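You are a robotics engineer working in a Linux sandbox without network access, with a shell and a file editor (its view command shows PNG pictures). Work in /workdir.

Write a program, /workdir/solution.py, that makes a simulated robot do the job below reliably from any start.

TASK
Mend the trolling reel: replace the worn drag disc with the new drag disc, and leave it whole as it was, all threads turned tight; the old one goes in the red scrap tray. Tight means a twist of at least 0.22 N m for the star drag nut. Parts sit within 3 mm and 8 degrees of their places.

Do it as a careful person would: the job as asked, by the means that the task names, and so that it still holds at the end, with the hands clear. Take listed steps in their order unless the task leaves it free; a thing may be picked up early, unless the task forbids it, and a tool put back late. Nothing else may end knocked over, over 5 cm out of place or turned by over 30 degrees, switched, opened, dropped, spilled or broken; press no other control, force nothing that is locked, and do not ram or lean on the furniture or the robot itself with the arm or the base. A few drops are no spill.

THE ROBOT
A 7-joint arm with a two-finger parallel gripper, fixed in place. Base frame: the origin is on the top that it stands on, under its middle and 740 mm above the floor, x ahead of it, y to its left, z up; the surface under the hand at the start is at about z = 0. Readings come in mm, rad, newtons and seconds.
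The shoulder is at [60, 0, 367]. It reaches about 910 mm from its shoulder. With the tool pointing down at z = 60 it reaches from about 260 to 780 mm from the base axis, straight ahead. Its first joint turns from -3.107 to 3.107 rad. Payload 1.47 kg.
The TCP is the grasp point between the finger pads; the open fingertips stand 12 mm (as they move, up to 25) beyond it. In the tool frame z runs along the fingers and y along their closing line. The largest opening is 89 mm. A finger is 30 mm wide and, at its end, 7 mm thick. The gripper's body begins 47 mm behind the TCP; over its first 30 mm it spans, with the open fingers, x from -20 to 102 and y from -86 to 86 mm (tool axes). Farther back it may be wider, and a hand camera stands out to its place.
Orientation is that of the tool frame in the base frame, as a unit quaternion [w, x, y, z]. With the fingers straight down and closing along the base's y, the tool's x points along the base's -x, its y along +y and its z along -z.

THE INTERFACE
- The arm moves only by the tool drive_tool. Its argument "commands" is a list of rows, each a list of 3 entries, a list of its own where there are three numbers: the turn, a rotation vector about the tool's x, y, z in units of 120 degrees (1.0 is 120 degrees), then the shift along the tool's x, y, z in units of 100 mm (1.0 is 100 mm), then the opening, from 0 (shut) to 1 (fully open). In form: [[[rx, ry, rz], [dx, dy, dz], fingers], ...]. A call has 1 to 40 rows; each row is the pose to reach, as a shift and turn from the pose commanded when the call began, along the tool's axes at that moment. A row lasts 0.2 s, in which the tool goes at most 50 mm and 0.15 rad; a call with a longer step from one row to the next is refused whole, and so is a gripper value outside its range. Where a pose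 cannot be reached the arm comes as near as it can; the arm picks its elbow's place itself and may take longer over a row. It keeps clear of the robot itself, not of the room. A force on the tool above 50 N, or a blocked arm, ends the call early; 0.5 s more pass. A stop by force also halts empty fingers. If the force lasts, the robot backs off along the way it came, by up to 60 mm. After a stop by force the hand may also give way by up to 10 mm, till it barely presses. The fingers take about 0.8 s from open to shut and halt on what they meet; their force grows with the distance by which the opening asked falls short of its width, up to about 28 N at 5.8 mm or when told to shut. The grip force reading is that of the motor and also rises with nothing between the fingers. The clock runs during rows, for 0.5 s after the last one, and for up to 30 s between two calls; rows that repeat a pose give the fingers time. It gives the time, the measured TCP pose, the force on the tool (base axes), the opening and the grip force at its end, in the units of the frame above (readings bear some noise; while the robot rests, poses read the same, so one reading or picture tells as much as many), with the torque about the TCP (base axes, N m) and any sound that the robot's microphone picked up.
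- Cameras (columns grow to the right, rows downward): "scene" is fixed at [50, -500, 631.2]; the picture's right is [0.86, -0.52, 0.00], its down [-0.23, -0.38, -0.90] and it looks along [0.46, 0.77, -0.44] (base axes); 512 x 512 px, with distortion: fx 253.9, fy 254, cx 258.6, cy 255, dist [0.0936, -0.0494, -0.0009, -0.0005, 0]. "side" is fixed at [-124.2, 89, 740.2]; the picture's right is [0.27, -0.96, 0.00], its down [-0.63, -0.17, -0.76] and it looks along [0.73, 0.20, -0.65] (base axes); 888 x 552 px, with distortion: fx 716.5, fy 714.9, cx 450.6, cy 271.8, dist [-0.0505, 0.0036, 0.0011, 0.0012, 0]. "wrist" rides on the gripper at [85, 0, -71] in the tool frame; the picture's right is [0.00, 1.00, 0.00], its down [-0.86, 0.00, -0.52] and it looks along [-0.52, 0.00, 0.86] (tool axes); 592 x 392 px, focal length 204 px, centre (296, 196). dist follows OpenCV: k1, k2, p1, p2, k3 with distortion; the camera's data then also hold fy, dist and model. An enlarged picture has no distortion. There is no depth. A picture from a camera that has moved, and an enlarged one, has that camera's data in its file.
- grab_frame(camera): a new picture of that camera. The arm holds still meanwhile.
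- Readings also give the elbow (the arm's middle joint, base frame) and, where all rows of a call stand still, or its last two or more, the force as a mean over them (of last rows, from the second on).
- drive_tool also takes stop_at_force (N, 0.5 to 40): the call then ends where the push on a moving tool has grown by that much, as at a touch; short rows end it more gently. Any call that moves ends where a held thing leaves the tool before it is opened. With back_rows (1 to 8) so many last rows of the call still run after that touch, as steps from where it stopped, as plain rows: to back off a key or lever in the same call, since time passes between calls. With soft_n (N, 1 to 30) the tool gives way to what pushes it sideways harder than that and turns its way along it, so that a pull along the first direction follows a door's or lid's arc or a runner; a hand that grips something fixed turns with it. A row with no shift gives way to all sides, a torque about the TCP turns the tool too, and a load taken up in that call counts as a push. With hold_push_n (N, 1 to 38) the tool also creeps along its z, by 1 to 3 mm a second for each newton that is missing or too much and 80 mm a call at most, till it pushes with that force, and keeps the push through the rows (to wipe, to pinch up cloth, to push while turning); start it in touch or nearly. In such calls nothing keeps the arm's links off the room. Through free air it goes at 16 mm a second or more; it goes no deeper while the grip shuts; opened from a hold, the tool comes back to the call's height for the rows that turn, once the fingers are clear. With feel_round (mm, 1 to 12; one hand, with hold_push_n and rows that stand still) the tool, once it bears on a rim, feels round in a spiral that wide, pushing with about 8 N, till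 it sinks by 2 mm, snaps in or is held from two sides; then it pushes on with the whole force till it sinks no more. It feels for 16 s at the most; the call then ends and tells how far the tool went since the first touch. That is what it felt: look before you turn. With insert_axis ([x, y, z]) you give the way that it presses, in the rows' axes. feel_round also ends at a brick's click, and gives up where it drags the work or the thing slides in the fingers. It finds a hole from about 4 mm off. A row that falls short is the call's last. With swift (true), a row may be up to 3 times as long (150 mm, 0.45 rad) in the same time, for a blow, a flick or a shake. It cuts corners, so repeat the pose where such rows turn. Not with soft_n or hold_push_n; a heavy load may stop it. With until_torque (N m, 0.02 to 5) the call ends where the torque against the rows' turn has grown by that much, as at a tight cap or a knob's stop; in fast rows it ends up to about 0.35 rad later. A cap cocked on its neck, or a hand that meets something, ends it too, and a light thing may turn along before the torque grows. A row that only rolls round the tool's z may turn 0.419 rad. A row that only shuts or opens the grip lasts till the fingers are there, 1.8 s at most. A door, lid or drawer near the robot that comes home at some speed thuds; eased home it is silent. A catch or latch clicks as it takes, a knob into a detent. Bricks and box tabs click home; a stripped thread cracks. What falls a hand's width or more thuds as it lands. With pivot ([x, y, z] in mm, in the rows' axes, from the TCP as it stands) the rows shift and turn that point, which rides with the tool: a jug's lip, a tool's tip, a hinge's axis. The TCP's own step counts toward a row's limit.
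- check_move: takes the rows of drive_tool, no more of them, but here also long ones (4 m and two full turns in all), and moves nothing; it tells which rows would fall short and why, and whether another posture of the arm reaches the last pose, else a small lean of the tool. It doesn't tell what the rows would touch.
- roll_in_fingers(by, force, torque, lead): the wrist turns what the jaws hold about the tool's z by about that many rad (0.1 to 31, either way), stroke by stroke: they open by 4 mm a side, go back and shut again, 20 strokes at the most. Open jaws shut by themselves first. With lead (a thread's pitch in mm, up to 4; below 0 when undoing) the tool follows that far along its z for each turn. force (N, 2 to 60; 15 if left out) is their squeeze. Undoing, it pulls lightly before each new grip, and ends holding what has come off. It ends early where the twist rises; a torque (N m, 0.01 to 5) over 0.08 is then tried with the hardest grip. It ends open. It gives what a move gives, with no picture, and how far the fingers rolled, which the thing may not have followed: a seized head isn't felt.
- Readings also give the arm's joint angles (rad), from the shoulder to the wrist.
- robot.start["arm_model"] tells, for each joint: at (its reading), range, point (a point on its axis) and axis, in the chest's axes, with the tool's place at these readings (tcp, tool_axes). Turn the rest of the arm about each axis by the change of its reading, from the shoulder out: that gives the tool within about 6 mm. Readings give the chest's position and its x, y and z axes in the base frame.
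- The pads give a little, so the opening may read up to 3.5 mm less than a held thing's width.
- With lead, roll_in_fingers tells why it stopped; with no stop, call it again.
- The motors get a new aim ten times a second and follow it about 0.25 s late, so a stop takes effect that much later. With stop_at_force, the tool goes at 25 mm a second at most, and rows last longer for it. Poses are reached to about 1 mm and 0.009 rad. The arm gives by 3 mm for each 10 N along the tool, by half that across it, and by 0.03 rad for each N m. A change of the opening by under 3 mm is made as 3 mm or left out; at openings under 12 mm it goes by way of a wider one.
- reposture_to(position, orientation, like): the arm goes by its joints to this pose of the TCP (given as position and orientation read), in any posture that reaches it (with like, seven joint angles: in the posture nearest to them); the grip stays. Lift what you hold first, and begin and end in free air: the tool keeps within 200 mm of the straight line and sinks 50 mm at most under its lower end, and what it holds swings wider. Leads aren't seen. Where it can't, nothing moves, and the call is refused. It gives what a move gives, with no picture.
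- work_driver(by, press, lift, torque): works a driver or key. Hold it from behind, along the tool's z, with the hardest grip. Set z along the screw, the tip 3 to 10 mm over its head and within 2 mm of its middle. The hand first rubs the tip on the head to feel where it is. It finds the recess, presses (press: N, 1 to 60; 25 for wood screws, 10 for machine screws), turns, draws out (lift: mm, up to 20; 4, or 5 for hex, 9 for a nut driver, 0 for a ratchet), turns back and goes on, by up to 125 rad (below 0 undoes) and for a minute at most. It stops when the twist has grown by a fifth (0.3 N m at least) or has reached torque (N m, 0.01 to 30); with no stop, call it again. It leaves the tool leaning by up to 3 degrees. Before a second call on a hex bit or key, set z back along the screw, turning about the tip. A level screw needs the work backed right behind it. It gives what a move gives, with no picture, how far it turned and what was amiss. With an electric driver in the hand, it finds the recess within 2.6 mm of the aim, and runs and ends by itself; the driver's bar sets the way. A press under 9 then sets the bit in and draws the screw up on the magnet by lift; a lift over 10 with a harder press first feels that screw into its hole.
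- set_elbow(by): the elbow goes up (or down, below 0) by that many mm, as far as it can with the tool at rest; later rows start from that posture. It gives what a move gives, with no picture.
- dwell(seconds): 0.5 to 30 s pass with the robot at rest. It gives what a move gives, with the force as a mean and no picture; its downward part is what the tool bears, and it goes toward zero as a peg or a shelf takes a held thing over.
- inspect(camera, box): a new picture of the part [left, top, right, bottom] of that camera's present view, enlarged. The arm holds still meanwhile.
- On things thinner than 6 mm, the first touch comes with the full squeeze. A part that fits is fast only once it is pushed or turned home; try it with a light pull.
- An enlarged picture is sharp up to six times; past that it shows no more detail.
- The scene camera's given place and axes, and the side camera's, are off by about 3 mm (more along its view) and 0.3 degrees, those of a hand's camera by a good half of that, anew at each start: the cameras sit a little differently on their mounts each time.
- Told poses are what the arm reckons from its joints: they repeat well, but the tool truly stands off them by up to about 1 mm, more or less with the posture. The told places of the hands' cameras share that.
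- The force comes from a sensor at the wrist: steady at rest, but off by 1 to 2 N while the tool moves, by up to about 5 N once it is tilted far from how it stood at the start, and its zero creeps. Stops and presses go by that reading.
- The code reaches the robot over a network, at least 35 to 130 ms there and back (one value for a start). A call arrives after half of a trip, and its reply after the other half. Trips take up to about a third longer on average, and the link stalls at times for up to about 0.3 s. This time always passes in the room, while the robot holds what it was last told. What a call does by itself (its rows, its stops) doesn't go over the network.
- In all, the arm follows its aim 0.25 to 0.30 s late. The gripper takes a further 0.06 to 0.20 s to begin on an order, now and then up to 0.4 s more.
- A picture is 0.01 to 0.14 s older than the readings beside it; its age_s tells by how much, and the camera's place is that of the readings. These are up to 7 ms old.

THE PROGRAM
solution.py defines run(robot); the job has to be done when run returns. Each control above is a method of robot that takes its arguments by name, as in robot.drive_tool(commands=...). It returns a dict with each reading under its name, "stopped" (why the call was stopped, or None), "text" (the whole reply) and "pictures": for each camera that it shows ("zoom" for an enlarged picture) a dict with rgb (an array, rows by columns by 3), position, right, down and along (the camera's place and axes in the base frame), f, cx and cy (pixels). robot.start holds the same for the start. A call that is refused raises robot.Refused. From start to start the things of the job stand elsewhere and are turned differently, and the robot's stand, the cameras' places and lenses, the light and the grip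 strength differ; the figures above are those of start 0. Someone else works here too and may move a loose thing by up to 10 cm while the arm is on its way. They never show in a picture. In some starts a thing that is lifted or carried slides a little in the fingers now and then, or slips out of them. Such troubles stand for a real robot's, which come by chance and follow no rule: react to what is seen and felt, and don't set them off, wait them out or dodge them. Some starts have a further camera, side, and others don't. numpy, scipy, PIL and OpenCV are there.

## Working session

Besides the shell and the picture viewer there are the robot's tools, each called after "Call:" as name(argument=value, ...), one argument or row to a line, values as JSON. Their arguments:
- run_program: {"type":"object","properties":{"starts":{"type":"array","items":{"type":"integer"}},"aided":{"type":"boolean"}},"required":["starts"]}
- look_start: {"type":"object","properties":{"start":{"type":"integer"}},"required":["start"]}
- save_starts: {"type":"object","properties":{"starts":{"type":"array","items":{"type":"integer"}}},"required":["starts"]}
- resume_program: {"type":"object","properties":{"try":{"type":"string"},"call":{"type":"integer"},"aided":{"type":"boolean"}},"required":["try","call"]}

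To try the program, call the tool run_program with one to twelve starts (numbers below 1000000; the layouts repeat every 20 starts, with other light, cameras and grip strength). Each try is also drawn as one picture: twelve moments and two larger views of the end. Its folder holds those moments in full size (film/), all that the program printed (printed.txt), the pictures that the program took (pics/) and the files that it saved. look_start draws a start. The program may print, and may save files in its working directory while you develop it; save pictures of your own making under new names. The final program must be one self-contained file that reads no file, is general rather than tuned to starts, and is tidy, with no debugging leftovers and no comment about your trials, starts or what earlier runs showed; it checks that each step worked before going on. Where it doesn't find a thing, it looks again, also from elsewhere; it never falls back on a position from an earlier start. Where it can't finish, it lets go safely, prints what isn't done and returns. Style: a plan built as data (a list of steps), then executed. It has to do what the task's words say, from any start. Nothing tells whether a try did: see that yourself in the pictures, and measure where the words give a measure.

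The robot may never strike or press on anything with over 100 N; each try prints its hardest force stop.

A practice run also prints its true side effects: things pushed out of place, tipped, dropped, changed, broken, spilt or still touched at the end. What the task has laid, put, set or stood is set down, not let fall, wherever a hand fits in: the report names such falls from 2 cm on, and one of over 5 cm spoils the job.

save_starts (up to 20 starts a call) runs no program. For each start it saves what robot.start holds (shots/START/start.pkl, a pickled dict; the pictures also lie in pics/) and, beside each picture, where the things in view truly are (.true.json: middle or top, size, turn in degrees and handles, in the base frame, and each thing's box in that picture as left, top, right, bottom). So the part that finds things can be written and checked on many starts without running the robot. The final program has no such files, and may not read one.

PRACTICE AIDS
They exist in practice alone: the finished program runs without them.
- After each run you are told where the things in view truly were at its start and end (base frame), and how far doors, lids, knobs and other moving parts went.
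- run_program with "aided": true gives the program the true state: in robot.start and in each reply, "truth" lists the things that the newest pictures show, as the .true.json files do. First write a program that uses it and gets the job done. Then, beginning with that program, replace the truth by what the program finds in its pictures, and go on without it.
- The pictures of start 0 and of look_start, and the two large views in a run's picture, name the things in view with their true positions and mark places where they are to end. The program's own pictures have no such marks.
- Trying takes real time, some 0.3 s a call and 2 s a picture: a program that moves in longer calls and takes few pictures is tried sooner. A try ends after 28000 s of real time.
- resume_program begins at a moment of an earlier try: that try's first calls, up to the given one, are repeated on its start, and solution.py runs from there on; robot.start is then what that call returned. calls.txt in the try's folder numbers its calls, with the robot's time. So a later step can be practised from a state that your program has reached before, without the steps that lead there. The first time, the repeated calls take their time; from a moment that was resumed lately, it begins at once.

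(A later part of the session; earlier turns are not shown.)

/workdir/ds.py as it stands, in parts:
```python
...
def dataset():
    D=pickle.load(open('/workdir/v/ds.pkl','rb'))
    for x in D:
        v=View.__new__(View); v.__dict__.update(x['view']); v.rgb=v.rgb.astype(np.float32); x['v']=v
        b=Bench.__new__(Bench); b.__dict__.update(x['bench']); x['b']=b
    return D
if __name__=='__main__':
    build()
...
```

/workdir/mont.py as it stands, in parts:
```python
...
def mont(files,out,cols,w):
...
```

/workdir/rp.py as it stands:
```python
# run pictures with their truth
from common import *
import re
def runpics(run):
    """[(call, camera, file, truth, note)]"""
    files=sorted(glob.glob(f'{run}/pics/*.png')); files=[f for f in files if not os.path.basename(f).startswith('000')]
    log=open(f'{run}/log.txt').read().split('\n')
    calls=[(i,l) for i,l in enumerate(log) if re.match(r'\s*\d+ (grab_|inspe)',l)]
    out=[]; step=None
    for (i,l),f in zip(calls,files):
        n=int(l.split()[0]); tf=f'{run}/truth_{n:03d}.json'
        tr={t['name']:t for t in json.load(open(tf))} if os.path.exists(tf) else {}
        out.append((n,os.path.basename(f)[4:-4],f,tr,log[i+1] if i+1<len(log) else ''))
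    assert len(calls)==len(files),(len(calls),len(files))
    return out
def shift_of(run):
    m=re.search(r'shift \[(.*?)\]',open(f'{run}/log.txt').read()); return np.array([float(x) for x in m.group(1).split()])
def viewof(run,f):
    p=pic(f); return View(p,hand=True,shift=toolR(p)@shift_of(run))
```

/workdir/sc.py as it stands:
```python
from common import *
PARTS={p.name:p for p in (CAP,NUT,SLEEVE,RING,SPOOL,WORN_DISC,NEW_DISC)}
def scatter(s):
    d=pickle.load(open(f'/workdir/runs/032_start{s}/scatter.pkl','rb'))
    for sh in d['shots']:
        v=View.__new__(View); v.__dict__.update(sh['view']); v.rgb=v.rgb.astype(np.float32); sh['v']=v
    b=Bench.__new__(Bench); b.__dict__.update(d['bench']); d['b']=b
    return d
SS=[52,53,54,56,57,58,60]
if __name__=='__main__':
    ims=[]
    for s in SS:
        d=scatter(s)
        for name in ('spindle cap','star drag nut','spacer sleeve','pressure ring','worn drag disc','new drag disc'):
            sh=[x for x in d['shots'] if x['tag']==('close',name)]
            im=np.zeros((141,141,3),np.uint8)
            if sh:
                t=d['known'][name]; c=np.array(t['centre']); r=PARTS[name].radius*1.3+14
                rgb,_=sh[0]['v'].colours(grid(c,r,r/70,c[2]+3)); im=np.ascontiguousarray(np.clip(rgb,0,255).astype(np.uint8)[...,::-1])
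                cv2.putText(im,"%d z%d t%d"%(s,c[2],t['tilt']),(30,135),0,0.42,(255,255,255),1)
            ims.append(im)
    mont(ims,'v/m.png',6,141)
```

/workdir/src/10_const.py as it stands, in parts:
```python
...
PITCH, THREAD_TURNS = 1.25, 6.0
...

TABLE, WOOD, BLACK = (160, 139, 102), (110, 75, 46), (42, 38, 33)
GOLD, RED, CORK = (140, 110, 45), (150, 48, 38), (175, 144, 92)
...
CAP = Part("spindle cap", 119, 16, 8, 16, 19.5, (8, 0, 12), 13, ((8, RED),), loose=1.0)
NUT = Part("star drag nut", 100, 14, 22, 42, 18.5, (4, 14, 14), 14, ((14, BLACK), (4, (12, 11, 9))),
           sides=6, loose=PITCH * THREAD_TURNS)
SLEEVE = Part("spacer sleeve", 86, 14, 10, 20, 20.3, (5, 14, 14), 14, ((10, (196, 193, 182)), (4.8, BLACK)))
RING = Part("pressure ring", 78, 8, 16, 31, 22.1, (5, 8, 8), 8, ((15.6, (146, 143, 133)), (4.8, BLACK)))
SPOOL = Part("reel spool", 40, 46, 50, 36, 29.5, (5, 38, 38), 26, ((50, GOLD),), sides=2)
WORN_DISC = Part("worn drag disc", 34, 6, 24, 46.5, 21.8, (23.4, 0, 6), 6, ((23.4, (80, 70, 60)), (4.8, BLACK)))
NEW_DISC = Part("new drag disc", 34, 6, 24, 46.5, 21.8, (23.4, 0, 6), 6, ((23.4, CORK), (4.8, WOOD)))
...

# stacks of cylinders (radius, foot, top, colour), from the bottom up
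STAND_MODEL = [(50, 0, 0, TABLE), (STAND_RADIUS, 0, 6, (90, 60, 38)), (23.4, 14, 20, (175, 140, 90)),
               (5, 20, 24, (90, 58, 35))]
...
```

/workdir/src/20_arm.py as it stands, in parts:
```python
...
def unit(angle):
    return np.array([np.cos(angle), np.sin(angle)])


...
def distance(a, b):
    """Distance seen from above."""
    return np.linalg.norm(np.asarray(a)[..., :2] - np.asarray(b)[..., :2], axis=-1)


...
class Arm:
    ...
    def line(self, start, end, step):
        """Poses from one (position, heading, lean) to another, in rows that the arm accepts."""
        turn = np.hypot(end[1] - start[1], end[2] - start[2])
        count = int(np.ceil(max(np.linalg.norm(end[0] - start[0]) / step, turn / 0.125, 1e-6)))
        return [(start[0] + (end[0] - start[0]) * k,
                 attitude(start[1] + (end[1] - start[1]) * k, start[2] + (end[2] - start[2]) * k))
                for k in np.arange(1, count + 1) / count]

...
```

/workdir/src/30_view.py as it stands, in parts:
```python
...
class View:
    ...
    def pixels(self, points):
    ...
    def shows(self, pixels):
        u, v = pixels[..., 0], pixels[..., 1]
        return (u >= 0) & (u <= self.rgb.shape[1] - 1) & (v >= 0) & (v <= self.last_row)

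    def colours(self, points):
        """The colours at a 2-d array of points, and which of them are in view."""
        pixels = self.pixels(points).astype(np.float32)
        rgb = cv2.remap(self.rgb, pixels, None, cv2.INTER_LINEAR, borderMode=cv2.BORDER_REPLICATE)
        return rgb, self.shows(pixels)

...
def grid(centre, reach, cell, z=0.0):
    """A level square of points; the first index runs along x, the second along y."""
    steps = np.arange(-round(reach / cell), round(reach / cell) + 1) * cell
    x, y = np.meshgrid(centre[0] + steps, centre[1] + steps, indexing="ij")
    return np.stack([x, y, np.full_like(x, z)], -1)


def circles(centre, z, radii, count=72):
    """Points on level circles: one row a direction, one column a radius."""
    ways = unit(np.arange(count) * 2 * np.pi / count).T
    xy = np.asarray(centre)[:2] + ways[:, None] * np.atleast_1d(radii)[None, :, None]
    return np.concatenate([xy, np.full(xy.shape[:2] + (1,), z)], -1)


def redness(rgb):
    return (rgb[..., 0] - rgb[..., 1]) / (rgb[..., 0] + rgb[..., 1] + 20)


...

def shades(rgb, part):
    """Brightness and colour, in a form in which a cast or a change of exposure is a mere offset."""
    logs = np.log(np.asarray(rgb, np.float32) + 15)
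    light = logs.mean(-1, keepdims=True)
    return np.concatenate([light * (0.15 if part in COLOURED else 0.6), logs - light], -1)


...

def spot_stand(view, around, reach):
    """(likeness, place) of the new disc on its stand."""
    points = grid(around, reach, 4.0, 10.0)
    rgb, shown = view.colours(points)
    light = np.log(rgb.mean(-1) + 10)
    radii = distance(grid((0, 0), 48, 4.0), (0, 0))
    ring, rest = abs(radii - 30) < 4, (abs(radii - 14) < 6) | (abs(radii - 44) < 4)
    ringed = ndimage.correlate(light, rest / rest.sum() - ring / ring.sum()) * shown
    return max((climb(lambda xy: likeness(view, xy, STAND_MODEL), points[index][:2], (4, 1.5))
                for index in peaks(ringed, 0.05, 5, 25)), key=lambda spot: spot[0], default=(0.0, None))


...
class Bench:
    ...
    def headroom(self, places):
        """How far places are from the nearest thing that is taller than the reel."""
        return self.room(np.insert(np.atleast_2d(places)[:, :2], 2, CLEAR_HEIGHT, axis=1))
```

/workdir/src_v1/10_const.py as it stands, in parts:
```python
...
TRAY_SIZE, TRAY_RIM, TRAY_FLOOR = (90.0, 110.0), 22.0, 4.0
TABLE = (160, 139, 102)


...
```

```bash
cd /workdir && cat > det.py <<'E'
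from ds import *
UP, LYING, OVER = 0, 1, 2
TINT={NUT:(-0.92,-0.09,-0.2),SLEEVE:(0.35,-0.11,-0.22),NEW_DISC:(0,0.07,0.14),RING:(0.15,-0.11,-0.22),SPOOL:(0,0,0.24),WORN_DISC:(-0.8,-0.01,-0.13),CAP:(-0.6,0.85,-0.11)}
SPREAD={NUT:(.5,.12,.15),SLEEVE:(.3,.1,.12),NEW_DISC:(.25,.07,.08),RING:(.45,.1,.12),SPOOL:(.6,.15,.22),WORN_DISC:(.45,.1,.12),CAP:(.5,.35,.2)}
RAD={NUT:22,SLEEVE:10,NEW_DISC:23.4,RING:15.6,SPOOL:50,WORN_DISC:23.4,CAP:8}
P=dict(floor=0.012,blur=0.7,var=0.5)
def tints(rgb):
    logs=np.log(rgb+15)
    return np.stack([logs.mean(-1),logs[...,0]-logs[...,1],logs[...,1]-logs[...,2]],-1)
def edges(values,floor):
    dx,dy=np.gradient(ndimage.gaussian_filter(values,(P['blur'],P['blur'],0)),axis=(0,1))
    d=((dx+1j*dy)**2).sum(-1)
    return (d/(abs(d)+floor**2)).astype(np.complex64)
def depth(part,pose,turn,cell):
    """mm inside the outline"""
    pts=grid((0,0),RAD[part]*1.25+4,cell)[...,:2]
    r=distance(pts,(0,0)); R=RAD[part]
    if pose==LYING:
        a,b=pts@unit(turn),abs(pts@unit(turn+np.pi/2))
        inside=np.minimum(part.height/2-abs(a),R-b)
        return np.minimum(inside,np.where(a>4,4-np.hypot(a-4,np.maximum(b-4,0)),9)) if part is CAP else inside
    inside=R-r
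    if part is NUT:
        across=np.abs(pts@unit(turn+np.pi/2+np.arange(3)*np.pi/3)).min(-1)
        return np.minimum(inside,np.maximum(14-r,3.5-across))
    if part is SPOOL: return inside
    return inside if part is CAP and pose==UP else np.minimum(inside,r-4.6)
def poses(part):
    out=[(UP,t) for t in (np.radians(np.arange(0,60,10)) if part is NUT else [0])]
    if part is CAP: out+=[(OVER,0)]
    if part in (CAP,SLEEVE): out+=[(LYING,t) for t in np.radians(np.arange(0,360 if part is CAP else 180,15))]
    return out
def f2(a,k): return cv2.filter2D(a,-1,np.float32(k))
def scores(view,part,around,reach,foot):
    cell=1.0 if reach<100 else 2.0
    rgb,sh=view.colours(grid(view.origin,200,8.0)); table=np.median(tints(rgb[sh]),0)
    pts=grid(around,reach+part.radius+7,cell,foot+part.face)
    rgb,shown=view.colours(pts)
    t=tints(rgb)-table
    e=edges(t,P['floor']*cell**0.5)*shown
    mis=np.minimum((((t-TINT[part])/SPREAD[part])**2).sum(-1),4).astype(np.float32)
    good=np.float32(np.exp(-mis/2)*shown)
    out=[]
    for pose,turn in poses(part):
        d=depth(part,pose,turn,cell)
        gx,gy=np.gradient(d); k=(gx+1j*gy)**2*np.exp(-(d/(0.8*cell))**2); k/=abs(k).sum()
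        face=np.clip(d/cell-0.3,0,1); face/=face.sum()
        out.append(np.maximum(f2(e.real.copy(),k.real)+f2(e.imag.copy(),k.imag),0)*f2(good,face))
    out=np.array(out); ok=distance(pts,around)<reach
    return pts[ok][:,:2],out.max(0)[ok],out.argmax(0)[ok]
def evaluate(D,names=PARTS,step=1,show=True):
    import collections
    R=collections.defaultdict(list)
    for x in D[::step]:
        v=x['v']; wide=v.origin[2]>300
        for name in names:
            p=PARTS[name]; t=x['truth'].get(name)
            c=np.array(t['centre']) if t else None
            foot=0
            if t and c[2]<14+p.height/2-3 and v.shows(v.pixels(circles(c,c[2],p.radius+3,8))).all() and distance(c,v.origin)/(v.origin[2]-c[2])<(1.0 if wide else 0.35):
                pts,s,k=scores(v,p,c+(3,3,0),30 if not wide else 100,0)
                near=distance(pts,c)<(8 if p is not SPOOL else 12); i=np.argmax(s*near)
                R[name,wide,'true'].append((s[i],x['run'],t['tilt'],poses(p)[k[i]][0],round(float(distance(pts[i],c)),1)))
            pts,s,k=scores(v,p,v.origin,250 if wide else 95,0)
            s=s*(x['b'].headroom(pts)>30)
            for o,u in x['truth'].items():
                if o in PARTS: s=s*(distance(pts,u['centre'])>(PARTS[o].radius+(p.radius+15 if o==name else 3)))
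            if t: i=s.argmax(); R[name,wide,'false'].append((s[i],x['run'],pts[i].round()))
    for name in names:
        for wide in (False,True):
            T=sorted(R[name,wide,'true'],key=lambda a:a[0]); F=sorted(R[name,wide,'false'],key=lambda a:-a[0])
            print('%-15s %s true n%d'%(name,'wide ' if wide else 'close',len(T)),np.percentile([a[0] for a in T],[0,10,50,100]),'false',np.percentile([a[0] for a in F],[100,95,50]), T[0][1:], F[0][1:])
    return R
if __name__=='__main__':
    D=dataset(); t=time.time(); R=evaluate(D,step=2); print(time.time()-t)
E
python det.py
```

```text
spindle cap     close true n14 [0.53 0.55 0.64 0.74] false [0.34 0.24 0.07] ('032_57', 90, 1, 0.0) ('024_start43_c135', array([ 252., -703.]))
spindle cap     wide  true n70 [0.   0.18 0.56 0.75] false [0.29 0.23 0.11] ('032_58', 180, 0, 96.2) ('032_60', array([664., 303.]))
star drag nut   close true n17 [0.16 0.29 0.45 0.62] false [0.11 0.1  0.03] ('032_53', 180, 0, 3.2) ('023_start23_c295', array([ 303., -350.]))
star drag nut   wide  true n69 [0.   0.17 0.31 0.49] false [0.16 0.12 0.09] ('032_60', 180, 0, 96.2) ('032_58', array([409., 293.]))
spacer sleeve   close true n10 [0.56 0.7  0.88 0.95] false [0.59 0.41 0.07] ('032_60', 90, 1, 2.2) ('032_56', array([420., 288.]))
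spacer sleeve   wide  true n62 [0.68 0.76 0.82 0.95] false [0.74 0.57 0.33] ('032_58', 90, 1, 1.4) ('023_start23_c248', array([ 287., -411.]))
pressure ring   close true n14 [0.03 0.27 0.89 0.96] false [0.41 0.35 0.05] ('032_53', 0, 0, 2.2) ('023_start24_c256', array([328., 183.]))
pressure ring   wide  true n48 [0.01 0.02 0.73 0.92] false [0.73 0.6  0.36] ('032_53', 0, 0, 7.6) ('032_54', array([ 433., -316.]))
reel spool      close true n7 [0.4  0.44 0.49 0.53] false [0.29 0.21 0.12] ('024_start40_c155', 0, 0, 1.0) ('024_start51_c137', array([472., 346.]))
reel spool      wide  true n42 [0.13 0.19 0.34 0.6 ] false [0.25 0.24 0.19] ('032_57', 0, 0, 3.2) ('023_start20_c149', array([521., 338.]))
worn drag disc  close true n8 [0.25 0.4  0.8  0.89] false [0.14 0.06 0.04] ('032_58', 20, 0, 0.0) ('023_start24_c222', array([332., 186.]))
worn drag disc  wide  true n57 [0.15 0.4  0.63 0.81] false [0.16 0.14 0.09] ('032_54', 11, 0, 5.1) ('032_57', array([316., 295.]))
new drag disc   close true n9 [0.67 0.68 0.71 0.81] false [0.12 0.1  0.05] ('023_start21_c215', 180, 0, 1.4) ('032_56', array([383., 424.]))
new drag disc   wide  true n59 [0.5  0.64 0.76 0.84] false [0.13 0.11 0.08] ('032_53', 18, 0, 1.4) ('032_57', array([226., 319.]))
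205.02312421798706
```

```bash
cd /workdir && cat > fp.py <<'E'
from det import *
D=dataset(); ims=[]
for name in ('spacer sleeve','pressure ring','spindle cap','reel spool'):
    p=PARTS[name]; F=[]
    for x in D[1::2]:
        v=x['v']; wide=v.origin[2]>300
        if name not in x['truth']: continue
        pts,s,k=scores(v,p,v.origin,250 if wide else 95,0)
        s=s*(x['b'].headroom(pts)>30)*(distance(pts,x['spindle'])>62)
        for o,u in x['truth'].items():
            if o in PARTS: s=s*(distance(pts,u['centre'])>(PARTS[o].radius+(p.radius+15 if o==name else 3)))
        i=s.argmax(); low=ndimage.map_coordinates(x['b'].low,((pts[i]-x['b'].corner)/4)[:,None],order=1)[0]
        F.append((s[i],x,pts[i],poses(p)[k[i]][0],wide,low))
    F.sort(key=lambda a:-a[0]); seen=[]
    for s,x,xy,pose,wide,low in F:
        if any(r==x['run'][:11] and distance(xy,q)<20 for r,q in seen): continue
        seen.append((x['run'][:11],xy)); r=p.radius+25
        im=np.ascontiguousarray(np.clip(x['v'].colours(grid(xy,r,r/60,p.face))[0],0,255).astype(np.uint8)[...,::-1])
        cv2.putText(im,"%.2f p%d %s L%d"%(s,pose,'w' if wide else 'c',low),(2,115),0,0.42,(255,0,0),1); ims.append(im)
        if len(seen)==8: break
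mont(ims,'v/m.png',8,121)
E
python fp.py
```

```text
(no output)
```

View /workdir/v/m.png

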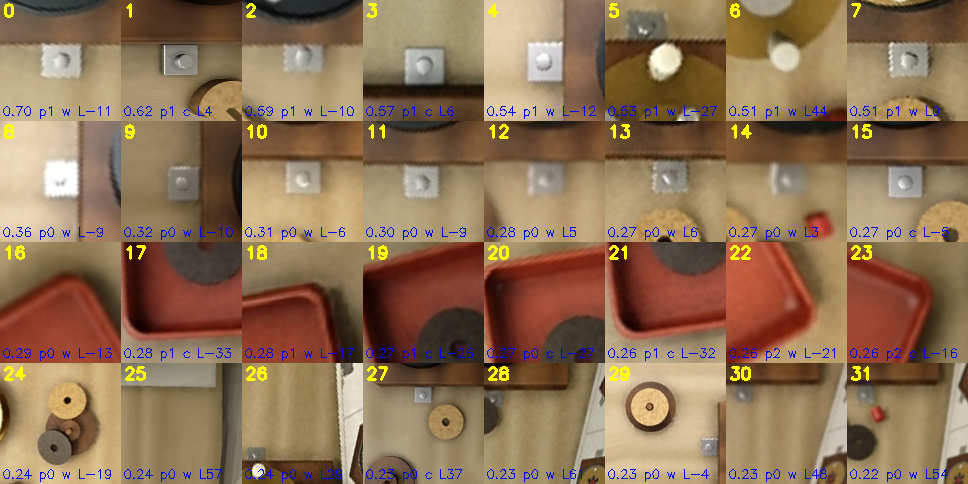

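```bash
cd /workdir && cat > det2.py <<'E'
from det import *
import collections
D=dataset()
def parts_of(view,part,c,cell=1.0):
    rgb,sh=view.colours(grid(view.origin,200,8.0)); table=np.median(tints(rgb[sh]),0)
    pts=grid(c,part.radius*1.25+12,cell,part.face); rgb,shown=view.colours(pts)
    t=tints(rgb)-table; e=edges(t,P['floor'])*shown
    mis=np.minimum((((t-TINT[part])/SPREAD[part])**2).sum(-1),4).astype(np.float32); good=np.float32(np.exp(-mis/2)*shown)
    best=(0,0,0,0)
    near=distance(pts,c)<5
    for pose,turn in poses(part):
        d=depth(part,pose,turn,cell); gx,gy=np.gradient(d); k=(gx+1j*gy)**2*np.exp(-(d/(0.8*cell))**2); k/=abs(k).sum()
        face=np.clip(d/cell-0.3,0,1); face/=face.sum()
        a=f2(e.real.copy(),k.real)+f2(e.imag.copy(),k.imag); b=f2(good,face); i=np.argmax(a*b*near)
        best=max(best,((a*b).flat[i],a.flat[i],b.flat[i],tuple(f2(np.float32(t[...,j]),face).flat[i] for j in range(3))))
    return best
for name in ('star drag nut','reel spool','spindle cap'):
    p=PARTS[name]; R=[]
    for x in D:
        v=x['v']; t=x['truth'].get(name)
        if v.origin[2]>300 or not t: continue
        c=np.array(t['centre'])
        if c[2]>p.height/2+2 or distance(c,v.origin)/(v.origin[2]-c[2])>0.3 or not v.shows(v.pixels(circles(c,c[2],p.radius+3,8))).all(): continue
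        R.append(parts_of(v,p,c))
    print(name,len(R)); print(' score',np.percentile([r[0] for r in R],[0,10,50,100]),'edge',np.percentile([r[1] for r in R],[0,10,50,100]),'colour',np.percentile([r[2] for r in R],[0,10,50,100]))
    print(' tint',np.percentile([r[3] for r in R],[0,50,100],axis=0).T.round(2).tolist())
ims=[]
for name,r in (('reel spool',62),('star drag nut',28)):
  for x in D:
    v=x['v']; t=x['truth'].get(name)
    if v.origin[2]>300 or not t or not x['run'].startswith('024'): continue
    c=np.array(t['centre'])
    if c[2]>25 or distance(c,v.origin)/(v.origin[2]-c[2])>0.3 or not v.shows(v.pixels(circles(c,c[2],r-8,8))).all(): continue
    ims.append(np.ascontiguousarray(np.clip(v.colours(grid(c,r,r/80,PARTS[name].face))[0],0,255).astype(np.uint8)[...,::-1]))
    if len(ims)%6==0: break
mont(ims,'v/m.png',6,161)
E
python det2.py
```

```text
star drag nut 23
 score [0.21 0.35 0.45 0.62] edge [0.32 0.49 0.59 0.72] colour [0.67 0.72 0.82 0.87]
 tint [[-1.23, -1.02, -0.86], [-0.11, -0.07, -0.04], [-0.22, -0.17, -0.15]]
reel spool 19
 score [0.21 0.33 0.49 0.56] edge [0.79 0.86 0.89 0.91] colour [0.26 0.37 0.55 0.64]
 tint [[-0.5, -0.24, -0.05], [0.03, 0.06, 0.09], [0.26, 0.36, 0.41]]
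spindle cap 32
 score [0.53 0.57 0.65 0.78] edge [0.77 0.82 0.91 0.99] colour [0.61 0.67 0.73 0.79]
 tint [[-0.93, -0.62, -0.39], [0.75, 0.83, 0.96], [-0.1, -0.08, -0.03]]
```

View /workdir/v/m.png

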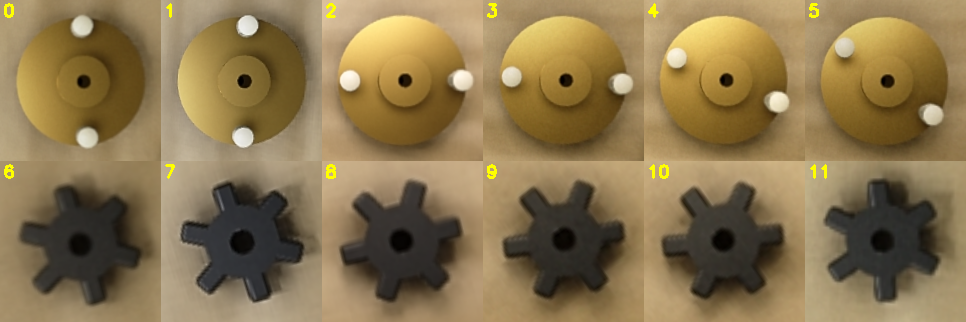

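```bash
cd /workdir && cp -r src src_v2 && python - <<'E'
p='src/10_const.py'; s=open(p).read()
a=s.index("TABLE, WOOD, BLACK"); b=s.index("# stacks of cylinders")
s=s[:a]+'''UPRIGHT, LYING, INVERTED = range(3)
TIP_LEAN = np.radians(-65)       # a part that is set down tipped so far settles on its next side
FOUND, WORTH_A_LOOK = 0.37, 0.25  # likenesses of a part


@dataclass(frozen=True)
class Part:
    name: str
    seat: float      # height of its underside in the whole reel
    height: float
    radius: float
    width: float     # between the jaws
    depth: float     # of its middle beyond the TCP in the upright hand
    rim: tuple       # (radius, foot, top) of its clearest round outline, above its underside
    face: float      # height of its largest upper face above its underside
    tint: tuple      # that face's log brightness, red over green and green over blue, less the table's
    sides: int = 0   # ways in which the jaws can take it; 0 for any
    loose: float = 0.0  # how far above its seat it rests till it is pushed or screwed on


CAP = Part("spindle cap", 119, 16, 8, 16, 19.5, (8, 0, 12), 11, (-0.6, 0.85, -0.09), loose=1.0)
NUT = Part("star drag nut", 100, 14, 21, 42, 18.5, (4, 14, 14), 14, (-0.95, -0.08, -0.18),
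           sides=6, loose=PITCH * THREAD_TURNS)
SLEEVE = Part("spacer sleeve", 86, 14, 10, 20, 20.3, (5, 14, 14), 14, (0.35, -0.11, -0.22))
RING = Part("pressure ring", 78, 8, 15.6, 31, 22.1, (5, 8, 8), 8, (0.15, -0.11, -0.22))
SPOOL = Part("reel spool", 40, 46, 50, 36, 29.5, (5, 38, 38), 26, (-0.2, 0.04, 0.33), sides=2)
WORN_DISC = Part("worn drag disc", 34, 6, 23.4, 46.5, 21.8, (23.4, 0, 6), 6, (-0.7, -0.01, -0.13))
NEW_DISC = Part("new drag disc", 34, 6, 23.4, 46.5, 21.8, (23.4, 0, 6), 6, (0.0, 0.07, 0.14))
DISCS = (WORN_DISC, NEW_DISC)

'''+s[b:]
s=s.replace("STAND_MODEL = [(50, 0, 0, TABLE)","TABLE = (160, 139, 102)\nSTAND_MODEL = [(50, 0, 0, TABLE)")
open(p,'w').write(s)

p='src/30_view.py'; s=open(p).read()
a=s.index("def shades("); b=s.index("def spot_stand(")
s=s[:a]+'''def tints(rgb):
    """Brightness and colour, in a form in which a cast or a change of exposure is a mere offset."""
    logs = np.log(rgb + 15)
    return np.stack([logs.mean(-1), logs[..., 0] - logs[..., 1], logs[..., 1] - logs[..., 2]], -1)


def slopes(values):
    """The gradient as a complex number, squared so that an edge reads the same from both sides."""
    dx, dy = np.gradient(values, axis=(0, 1))
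    return (dx + 1j * dy) ** 2


def ways_to_lie(part):
    """The (posture, turn) in which a part looks different from above; a lying one's top points along its turn."""
    ways = [(UPRIGHT, turn) for turn in range(0, 60 if part is NUT else 1, 6)]
    if part in (CAP, SLEEVE):
        ways += [(LYING, turn) for turn in range(0, 360 if part is CAP else 180, 15)]
    return [(posture, np.radians(turn)) for posture, turn in ways + [(INVERTED, 0)] * (part is CAP)]


def silhouette(part, posture, turn, cell):
    """How far the points of a grid lie inside the part's outline, seen from above."""
    points = grid((0, 0), 1.25 * part.radius + 4, cell)[..., :2]
    radii = distance(points, (0, 0))
    if posture == LYING:
        along, across = points @ unit(turn), abs(points @ unit(turn + np.pi / 2))
        inside = np.minimum(part.height / 2 - abs(along), part.radius - across)
        rounded = 4 - np.hypot(np.maximum(along - 4, 0), np.maximum(across - 4, 0))
        return np.minimum(inside, rounded) if part is CAP else inside
    inside = part.radius - radii
    if part is NUT:
        across = abs(points @ unit(turn + np.pi / 2 + np.arange(3) * np.pi / 3)).min(-1)
        return np.minimum(inside, np.maximum(13.5 - radii, 3.2 - across))
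    bored = posture == INVERTED or part not in (CAP, SPOOL)
    return np.minimum(inside, radii - 4.6) if bored else inside


def part_scores(view, part, around, reach, foot):
    """Places near another, how much each has the part's outline and colour (up to 1), and how it would lie."""
    def mean(values, weight):
        return cv2.filter2D(np.float32(values), -1, np.float32(weight))

    rgb, shown = view.colours(grid(view.origin, 200, 8.0))
    table = np.median(tints(rgb[shown]), axis=0)
    cell = 1.0 if reach < 100 else 2.0
    points = grid(around, reach + part.radius + 7, cell, foot + part.face)
    rgb, shown = view.colours(points)
    seen = tints(rgb) - table
    edges = slopes(ndimage.gaussian_filter(seen, (0.7, 0.7, 0))).sum(-1)
    edges *= shown / (abs(edges) + 0.00015 * cell)
    spread = np.array([0.45, 0.08, 0.08]) + 0.3 * np.abs(part.tint) * (0, 1, 1)
    coloured = np.exp(-0.5 * np.minimum((((seen - part.tint) / spread) ** 2).sum(-1), 4))
    ways, scores = ways_to_lie(part), []
    for way in ways:
        inside = silhouette(part, *way, cell) / cell
        rim, face = slopes(inside) * np.exp(-(inside / 0.8) ** 2), np.clip(inside - 0.3, 0, 1)
        outlined = (mean(edges.real, rim.real) + mean(edges.imag, rim.imag)) / abs(rim).sum()
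        scores.append(outlined * mean(coloured, face) / face.sum())
    near = distance(points, around) < reach
    return points[near][:, :2], np.max(scores, axis=0)[near], np.array(ways)[np.argmax(scores, axis=0)[near]]


'''+s[b:]
open(p,'w').write(s)
E
cat > det3.py <<'E'
from ds import *
import collections,sys
D=dataset(); R=collections.defaultdict(list)
names=[n for n in PARTS if len(sys.argv)<2 or any(a in n for a in sys.argv[1:])]
for j,x in enumerate(D):
    v=x['v']; wide=v.origin[2]>300
    for name in names:
        p=PARTS[name]; t=x['truth'].get(name)
        if not t: continue
        c=np.array(t['centre'])
        if -5<c[2]<11+p.height/2 and v.shows(v.pixels(circles(c,c[2],p.radius+3,8))).all() and distance(c,v.origin)/(v.origin[2]-c[2])<(1.0 if wide else 0.35) and not (wide and j%3):
            pts,s,k=part_scores(v,p,c+(3,3,0),30 if not wide else 100,0)
            near=distance(pts,c)<(8 if p is not SPOOL else 12); i=np.argmax(s*near)
            R[name,wide,'true'].append((s[i],x['run'],t['tilt'],int(k[i][0]),round(float(distance(pts[i],c)),1),int(np.degrees(k[i][1])),t['yaw']))
        if j%4==1:
            pts,s,k=part_scores(v,p,v.origin,250 if wide else 95,0)
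            s=s*(x['b'].headroom(pts)>30)*(distance(pts,x['spindle'])>57)
            if p is SLEEVE: s=s*((k[:,0]!=LYING)|(distance(pts,x['spindle'])>110))
            for o,u in x['truth'].items():
                if o==name or o=='reel spool': s=s*(distance(pts,u['centre'])>(PARTS[o].radius+(p.radius+15 if o==name else 0)))
            i=s.argmax(); R[name,wide,'false'].append((s[i],x['run'],pts[i].round()))
for name in names:
    for wide in (False,True):
        T=sorted(R[name,wide,'true'],key=lambda a:a[0]); F=sorted(R[name,wide,'false'],key=lambda a:-a[0])
        print('%-15s %s n%d'%(name,'wide ' if wide else 'close',len(T)),np.percentile([a[0] for a in T],[0,10,50,100]),'false',np.percentile([a[0] for a in F],[100,95,50]), [(round(float(a[0]),2),a[1],a[2]) for a in T[:2]], F[0][1:])
for name in ('spindle cap','spacer sleeve'):
    print(name,collections.Counter((int(a[2]),a[3]) for a in R[name,False,'true']))
print([(a[1],a[5]) for a in R['spindle cap',False,'true'] if a[3]==1])
E
python det3.py
```

```text
spindle cap     close n36 [0.43 0.5  0.6  0.7 ] false [0.23 0.21 0.11] [(0.43, '032_57', 90), (0.49, '032_56', 90)] ('024_start44_c135', array([687., 310.]))
spindle cap     wide  n48 [0.18 0.33 0.5  0.67] false [0.22 0.19 0.12] [(0.18, '023_start23_c244', 180), (0.2, '023_start23_c220', 180)] ('032_54', array([ 391., -487.]))
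star drag nut   close n24 [0.2  0.49 0.62 0.67] false [0.12 0.11 0.03] [(0.2, '032_53', 180), (0.32, '032_53', 180)] ('024_start51_c135', array([668., 304.]))
star drag nut   wide  n38 [0.13 0.23 0.38 0.59] false [0.13 0.12 0.08] [(0.13, '023_start23_c278', 0), (0.17, '023_start21_c198', 0)] ('023_start22_c28', array([ 324., -282.]))
spacer sleeve   close n24 [0.6  0.86 0.93 0.96] false [0.4  0.37 0.1 ] [(0.6, '032_60', 90), (0.81, '024_start51_c161', 0)] ('024_start43_c162', array([  44., -417.]))
spacer sleeve   wide  n40 [0.56 0.77 0.86 0.94] false [0.54 0.52 0.38] [(0.56, '032_60', 90), (0.63, '032_60', 90)] ('032_58', array([606., 163.]))
pressure ring   close n19 [0.03 0.67 0.91 0.96] false [0.36 0.34 0.12] [(0.03, '032_53', 0), (0.03, '032_53', 0)] ('024_start48_c173', array([490.,  18.]))
pressure ring   wide  n28 [0.01 0.05 0.77 0.92] false [0.41 0.4  0.27] [(0.01, '032_53', 0), (0.02, '032_53', 0)] ('032_54', array([ 341., -234.]))
reel spool      close n20 [0.25 0.28 0.52 0.57] false [0.11 0.1  0.05] [(0.25, '032_60', 0), (0.27, '032_53', 7)] ('023_start20_c159', array([705., 285.]))
reel spool      wide  n27 [0.12 0.14 0.22 0.53] false [0.13 0.11 0.09] [(0.12, '032_57', 0), (0.13, '023_start23_c220', 0)] ('032_56', array([451., 331.]))
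worn drag disc  close n22 [0.3  0.65 0.76 0.87] false [0.26 0.14 0.04] [(0.3, '032_58', 20), (0.39, '032_57', 5)] ('024_start41_c188', array([362., 101.]))
worn drag disc  wide  n35 [0.28 0.38 0.63 0.82] false [0.33 0.22 0.11] [(0.28, '032_54', 11), (0.29, '032_54', 11)] ('032_58', array([212.,  70.]))
new drag disc   close n18 [0.74 0.77 0.8  0.87] false [0.2  0.17 0.12] [(0.74, '032_53', 18), (0.77, '032_57', 171)] ('032_57', array([427., 347.]))
new drag disc   wide  n38 [0.6  0.76 0.81 0.87] false [0.25 0.2  0.15] [(0.6, '032_53', 18), (0.63, '032_53', 18)] ('023_start23_c244', array([ 513., -555.]))
spindle cap Counter({(0, 0): 18, (90, 1): 11, (90, 0): 6, (128, 0): 1})
spacer sleeve Counter({(0, 0): 19, (180, 0): 4, (90, 1): 1})
[('032_52', 330), ('032_53', 119), ('032_53', 14), ('032_56', 195), ('032_57', 75), ('032_57', 75), ('032_57', 75), ('032_57', 75), ('023_start22_c116', 315), ('023_start23_c43', 180), ('023_start25_c478', 119)]
```

```bash
cd /workdir && python - <<'E'
p='src/30_view.py'; s=open(p).read()
s=s.replace('''        rim, face = slopes(inside) * np.exp(-(inside / 0.8) ** 2), np.clip(inside - 0.3, 0, 1)
        outlined = (mean(edges.real, rim.real) + mean(edges.imag, rim.imag)) / abs(rim).sum()
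        scores.append(outlined * mean(coloured, face) / face.sum())
''','''        rim = slopes(inside) * np.exp(-(inside / 0.8) ** 2)
        face, beside = np.clip(inside, 0, 1), np.clip(1.5 - abs(inside + 1.5), 0, 1)
        outlined = (mean(edges.real, rim.real) + mean(edges.imag, rim.imag)) / abs(rim).sum()
        scores.append(outlined.clip(0) * mean(coloured, face / face.sum() - BB * beside / beside.sum()))
''')
s=s.replace("def tints(","BB = 0.7\ndef tints(")
open(p,'w').write(s)
E
cat > cap1.py <<'E'
from ds import *
D=dataset(); ims=[]
for x in D:
    v=x['v']; t=x['truth'].get('spindle cap')
    if not t or v.origin[2]>300: continue
    c=np.array(t['centre'])
    if -5<c[2]<19 and v.shows(v.pixels(circles(c,c[2],11,8))).all() and distance(c,v.origin)/(v.origin[2]-c[2])<0.35:
        pts,s,k=part_scores(v,CAP,c+(3,3,0),30,0); i=np.argmax(s)
        im=np.ascontiguousarray(np.clip(v.colours(grid(pts[i],16,0.3,11))[0],0,255).astype(np.uint8)[...,::-1])
        if k[i][0]==1: cv2.line(im,(53,53),(int(53+45*np.sin(k[i][1])),int(53+45*np.cos(k[i][1]))),(255,255,0),1)
        cv2.putText(im,"%.2f p%d t%d o%d"%(s[i],k[i][0],t['tilt'],distance(c,v.origin)),(0,103),0,0.33,(255,255,255),1); ims.append(im)
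mont(ims,'v/m.png',9,107)
E
python cap1.py
```

```text
(no output)
```

View /workdir/v/m.png

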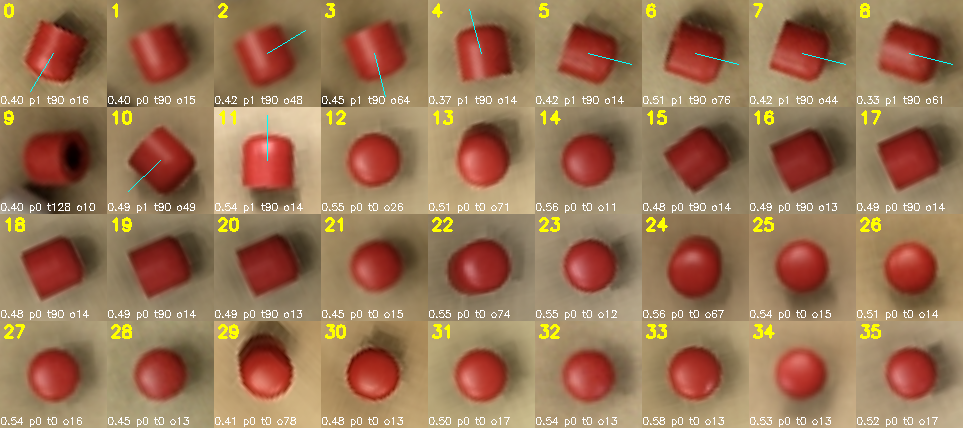

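```bash
cd /workdir && python - <<'E'
p='src/30_view.py'; s=open(p).read()
s=s.replace("BB = 0.7\n","").replace("BB * beside","0.5 * beside")
a=s.index("def ways_to_lie("); b=s.index("def part_scores(")
s=s[:a]+'''def ways_to_lie(part):
    """The (posture, turn) in which a part is looked for."""
    ways = [(UPRIGHT, turn) for turn in range(0, 60 if part is NUT else 1, 6)]
    ways += [(LYING, turn) for turn in range(0, 180, 15)] * (part is SLEEVE) + [(INVERTED, 0)] * (part is CAP)
    return [(posture, np.radians(turn)) for posture, turn in ways]


def silhouette(part, posture, turn, cell):
    """How far the points of a grid lie inside the part's outline, seen from above."""
    points = grid((0, 0), 1.25 * part.radius + 4, cell)[..., :2]
    if posture == LYING:
        return np.minimum(part.height / 2 - abs(points @ unit(turn)), part.radius - abs(points @ unit(turn + np.pi / 2)))
    radii = distance(points, (0, 0))
    inside = part.radius - radii
    if part is NUT:
        across = abs(points @ unit(turn + np.pi / 2 + np.arange(3) * np.pi / 3)).min(-1)
        return np.minimum(inside, np.maximum(13.5 - radii, 3.2 - across))
    bored = posture == INVERTED or part not in (CAP, SPOOL)
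    return np.minimum(inside, radii - 4.6) if bored else inside


'''+s[b:]
s=s.replace('''def tints(''','''def cap_on_side(view, xy, z):
    """The direction of the cap's top, whose corners are the rounded ones, if its outline is square; else None."""
    radii = np.arange(5.0, 14.0, 0.25)
    red = redness(view.colours(circles(xy, z, radii))[0])
    inner, outer = np.median(red[:, 0]), np.median(red[:, -1])
    reach = 0.25 * np.clip(0.5 + 3 * ((red - outer) / (inner - outer) - 0.5), 0, 1).sum(1)
    waves = np.conj(np.fft.rfft(reach)) * 2 / len(reach)
    turns = np.angle(-waves[4]) / 4 + np.arange(4) * np.pi / 2
    return abs(waves[4]), abs(waves[3]), turns[np.argmax((waves[3] * np.exp(-3j * turns)).real)]


def tints(''')
open(p,'w').write(s)
E
cat > cap1.py <<'E'
from ds import *
D=dataset(); ims=[]
for x in D:
    v=x['v']; t=x['truth'].get('spindle cap')
    if not t or v.origin[2]>300: continue
    c=np.array(t['centre'])
    if -5<c[2]<19 and v.shows(v.pixels(circles(c,c[2],11,8))).all() and distance(c,v.origin)/(v.origin[2]-c[2])<0.35:
        pts,s,k=part_scores(v,CAP,c+(3,3,0),30,0); i=np.argmax(s)
        im=np.ascontiguousarray(np.clip(v.colours(grid(pts[i],16,0.3,11))[0],0,255).astype(np.uint8)[...,::-1])
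        a4,a3,turn=cap_on_side(v,pts[i],11)
        if a4>0.25: cv2.line(im,(53,53),(int(53+45*np.sin(turn)),int(53+45*np.cos(turn))),(255,255,0),1)
        cv2.putText(im,"%.2f p%d %.2f %.2f"%(s[i],k[i][0],a4,a3),(0,103),0,0.33,(255,255,255),1); ims.append(im)
mont(ims,'v/m.png',9,107)
E
python cap1.py
```

```text
(no output)
```

View /workdir/v/m.png

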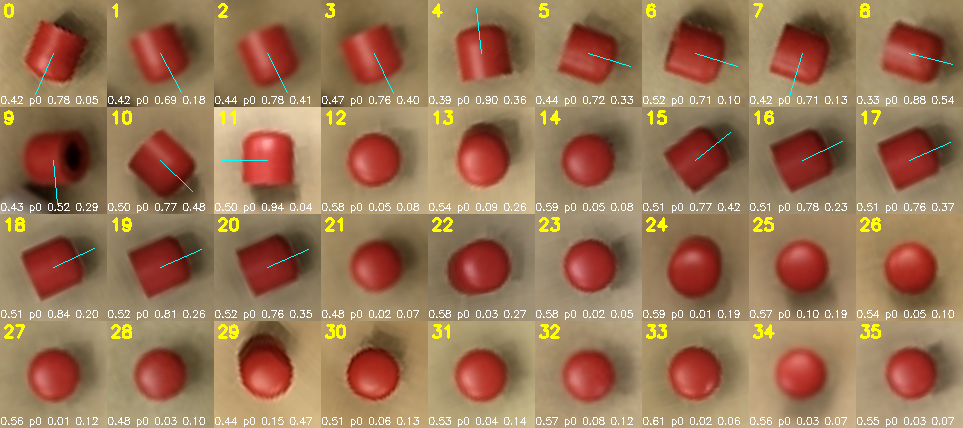

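```bash
cd /workdir && python - <<'E'
p='src/30_view.py'; s=open(p).read()
a=s.index("def cap_on_side("); b=s.index("def tints(")
s=s[:a]+'''def cap_on_side(view, xy, z):
    """If the cap's outline is square: its middle, and the direction of its top, where the corners are rounded."""
    for _ in range(3):
        red = redness(view.colours(circles(xy, z, np.arange(5.0, 14.0, 0.25)))[0])
        inner, outer = np.median(red[:, 0]), np.median(red[:, -1])
        reach = 0.25 * np.clip(3 * (red - outer) / max(inner - outer, 0.05) - 1, 0, 1).sum(1)
        waves = np.conj(np.fft.rfft(reach)) * 2 / len(reach)
        xy = xy + (waves[1].real, waves[1].imag)
    turns = np.angle(-waves[4]) / 4 + np.arange(4) * np.pi / 2
    return abs(waves[4]), abs(waves[3]), turns[np.argmax((waves[3] * np.exp(-3j * turns)).real)]


'''+s[b:]
open(p,'w').write(s)
E
sed -i 's/if -5<c\[2\]<19 and/if t["tilt"]>20 and -5<c[2]<19 and/' cap1.py; python cap1.py
```

```text
(no output)
```

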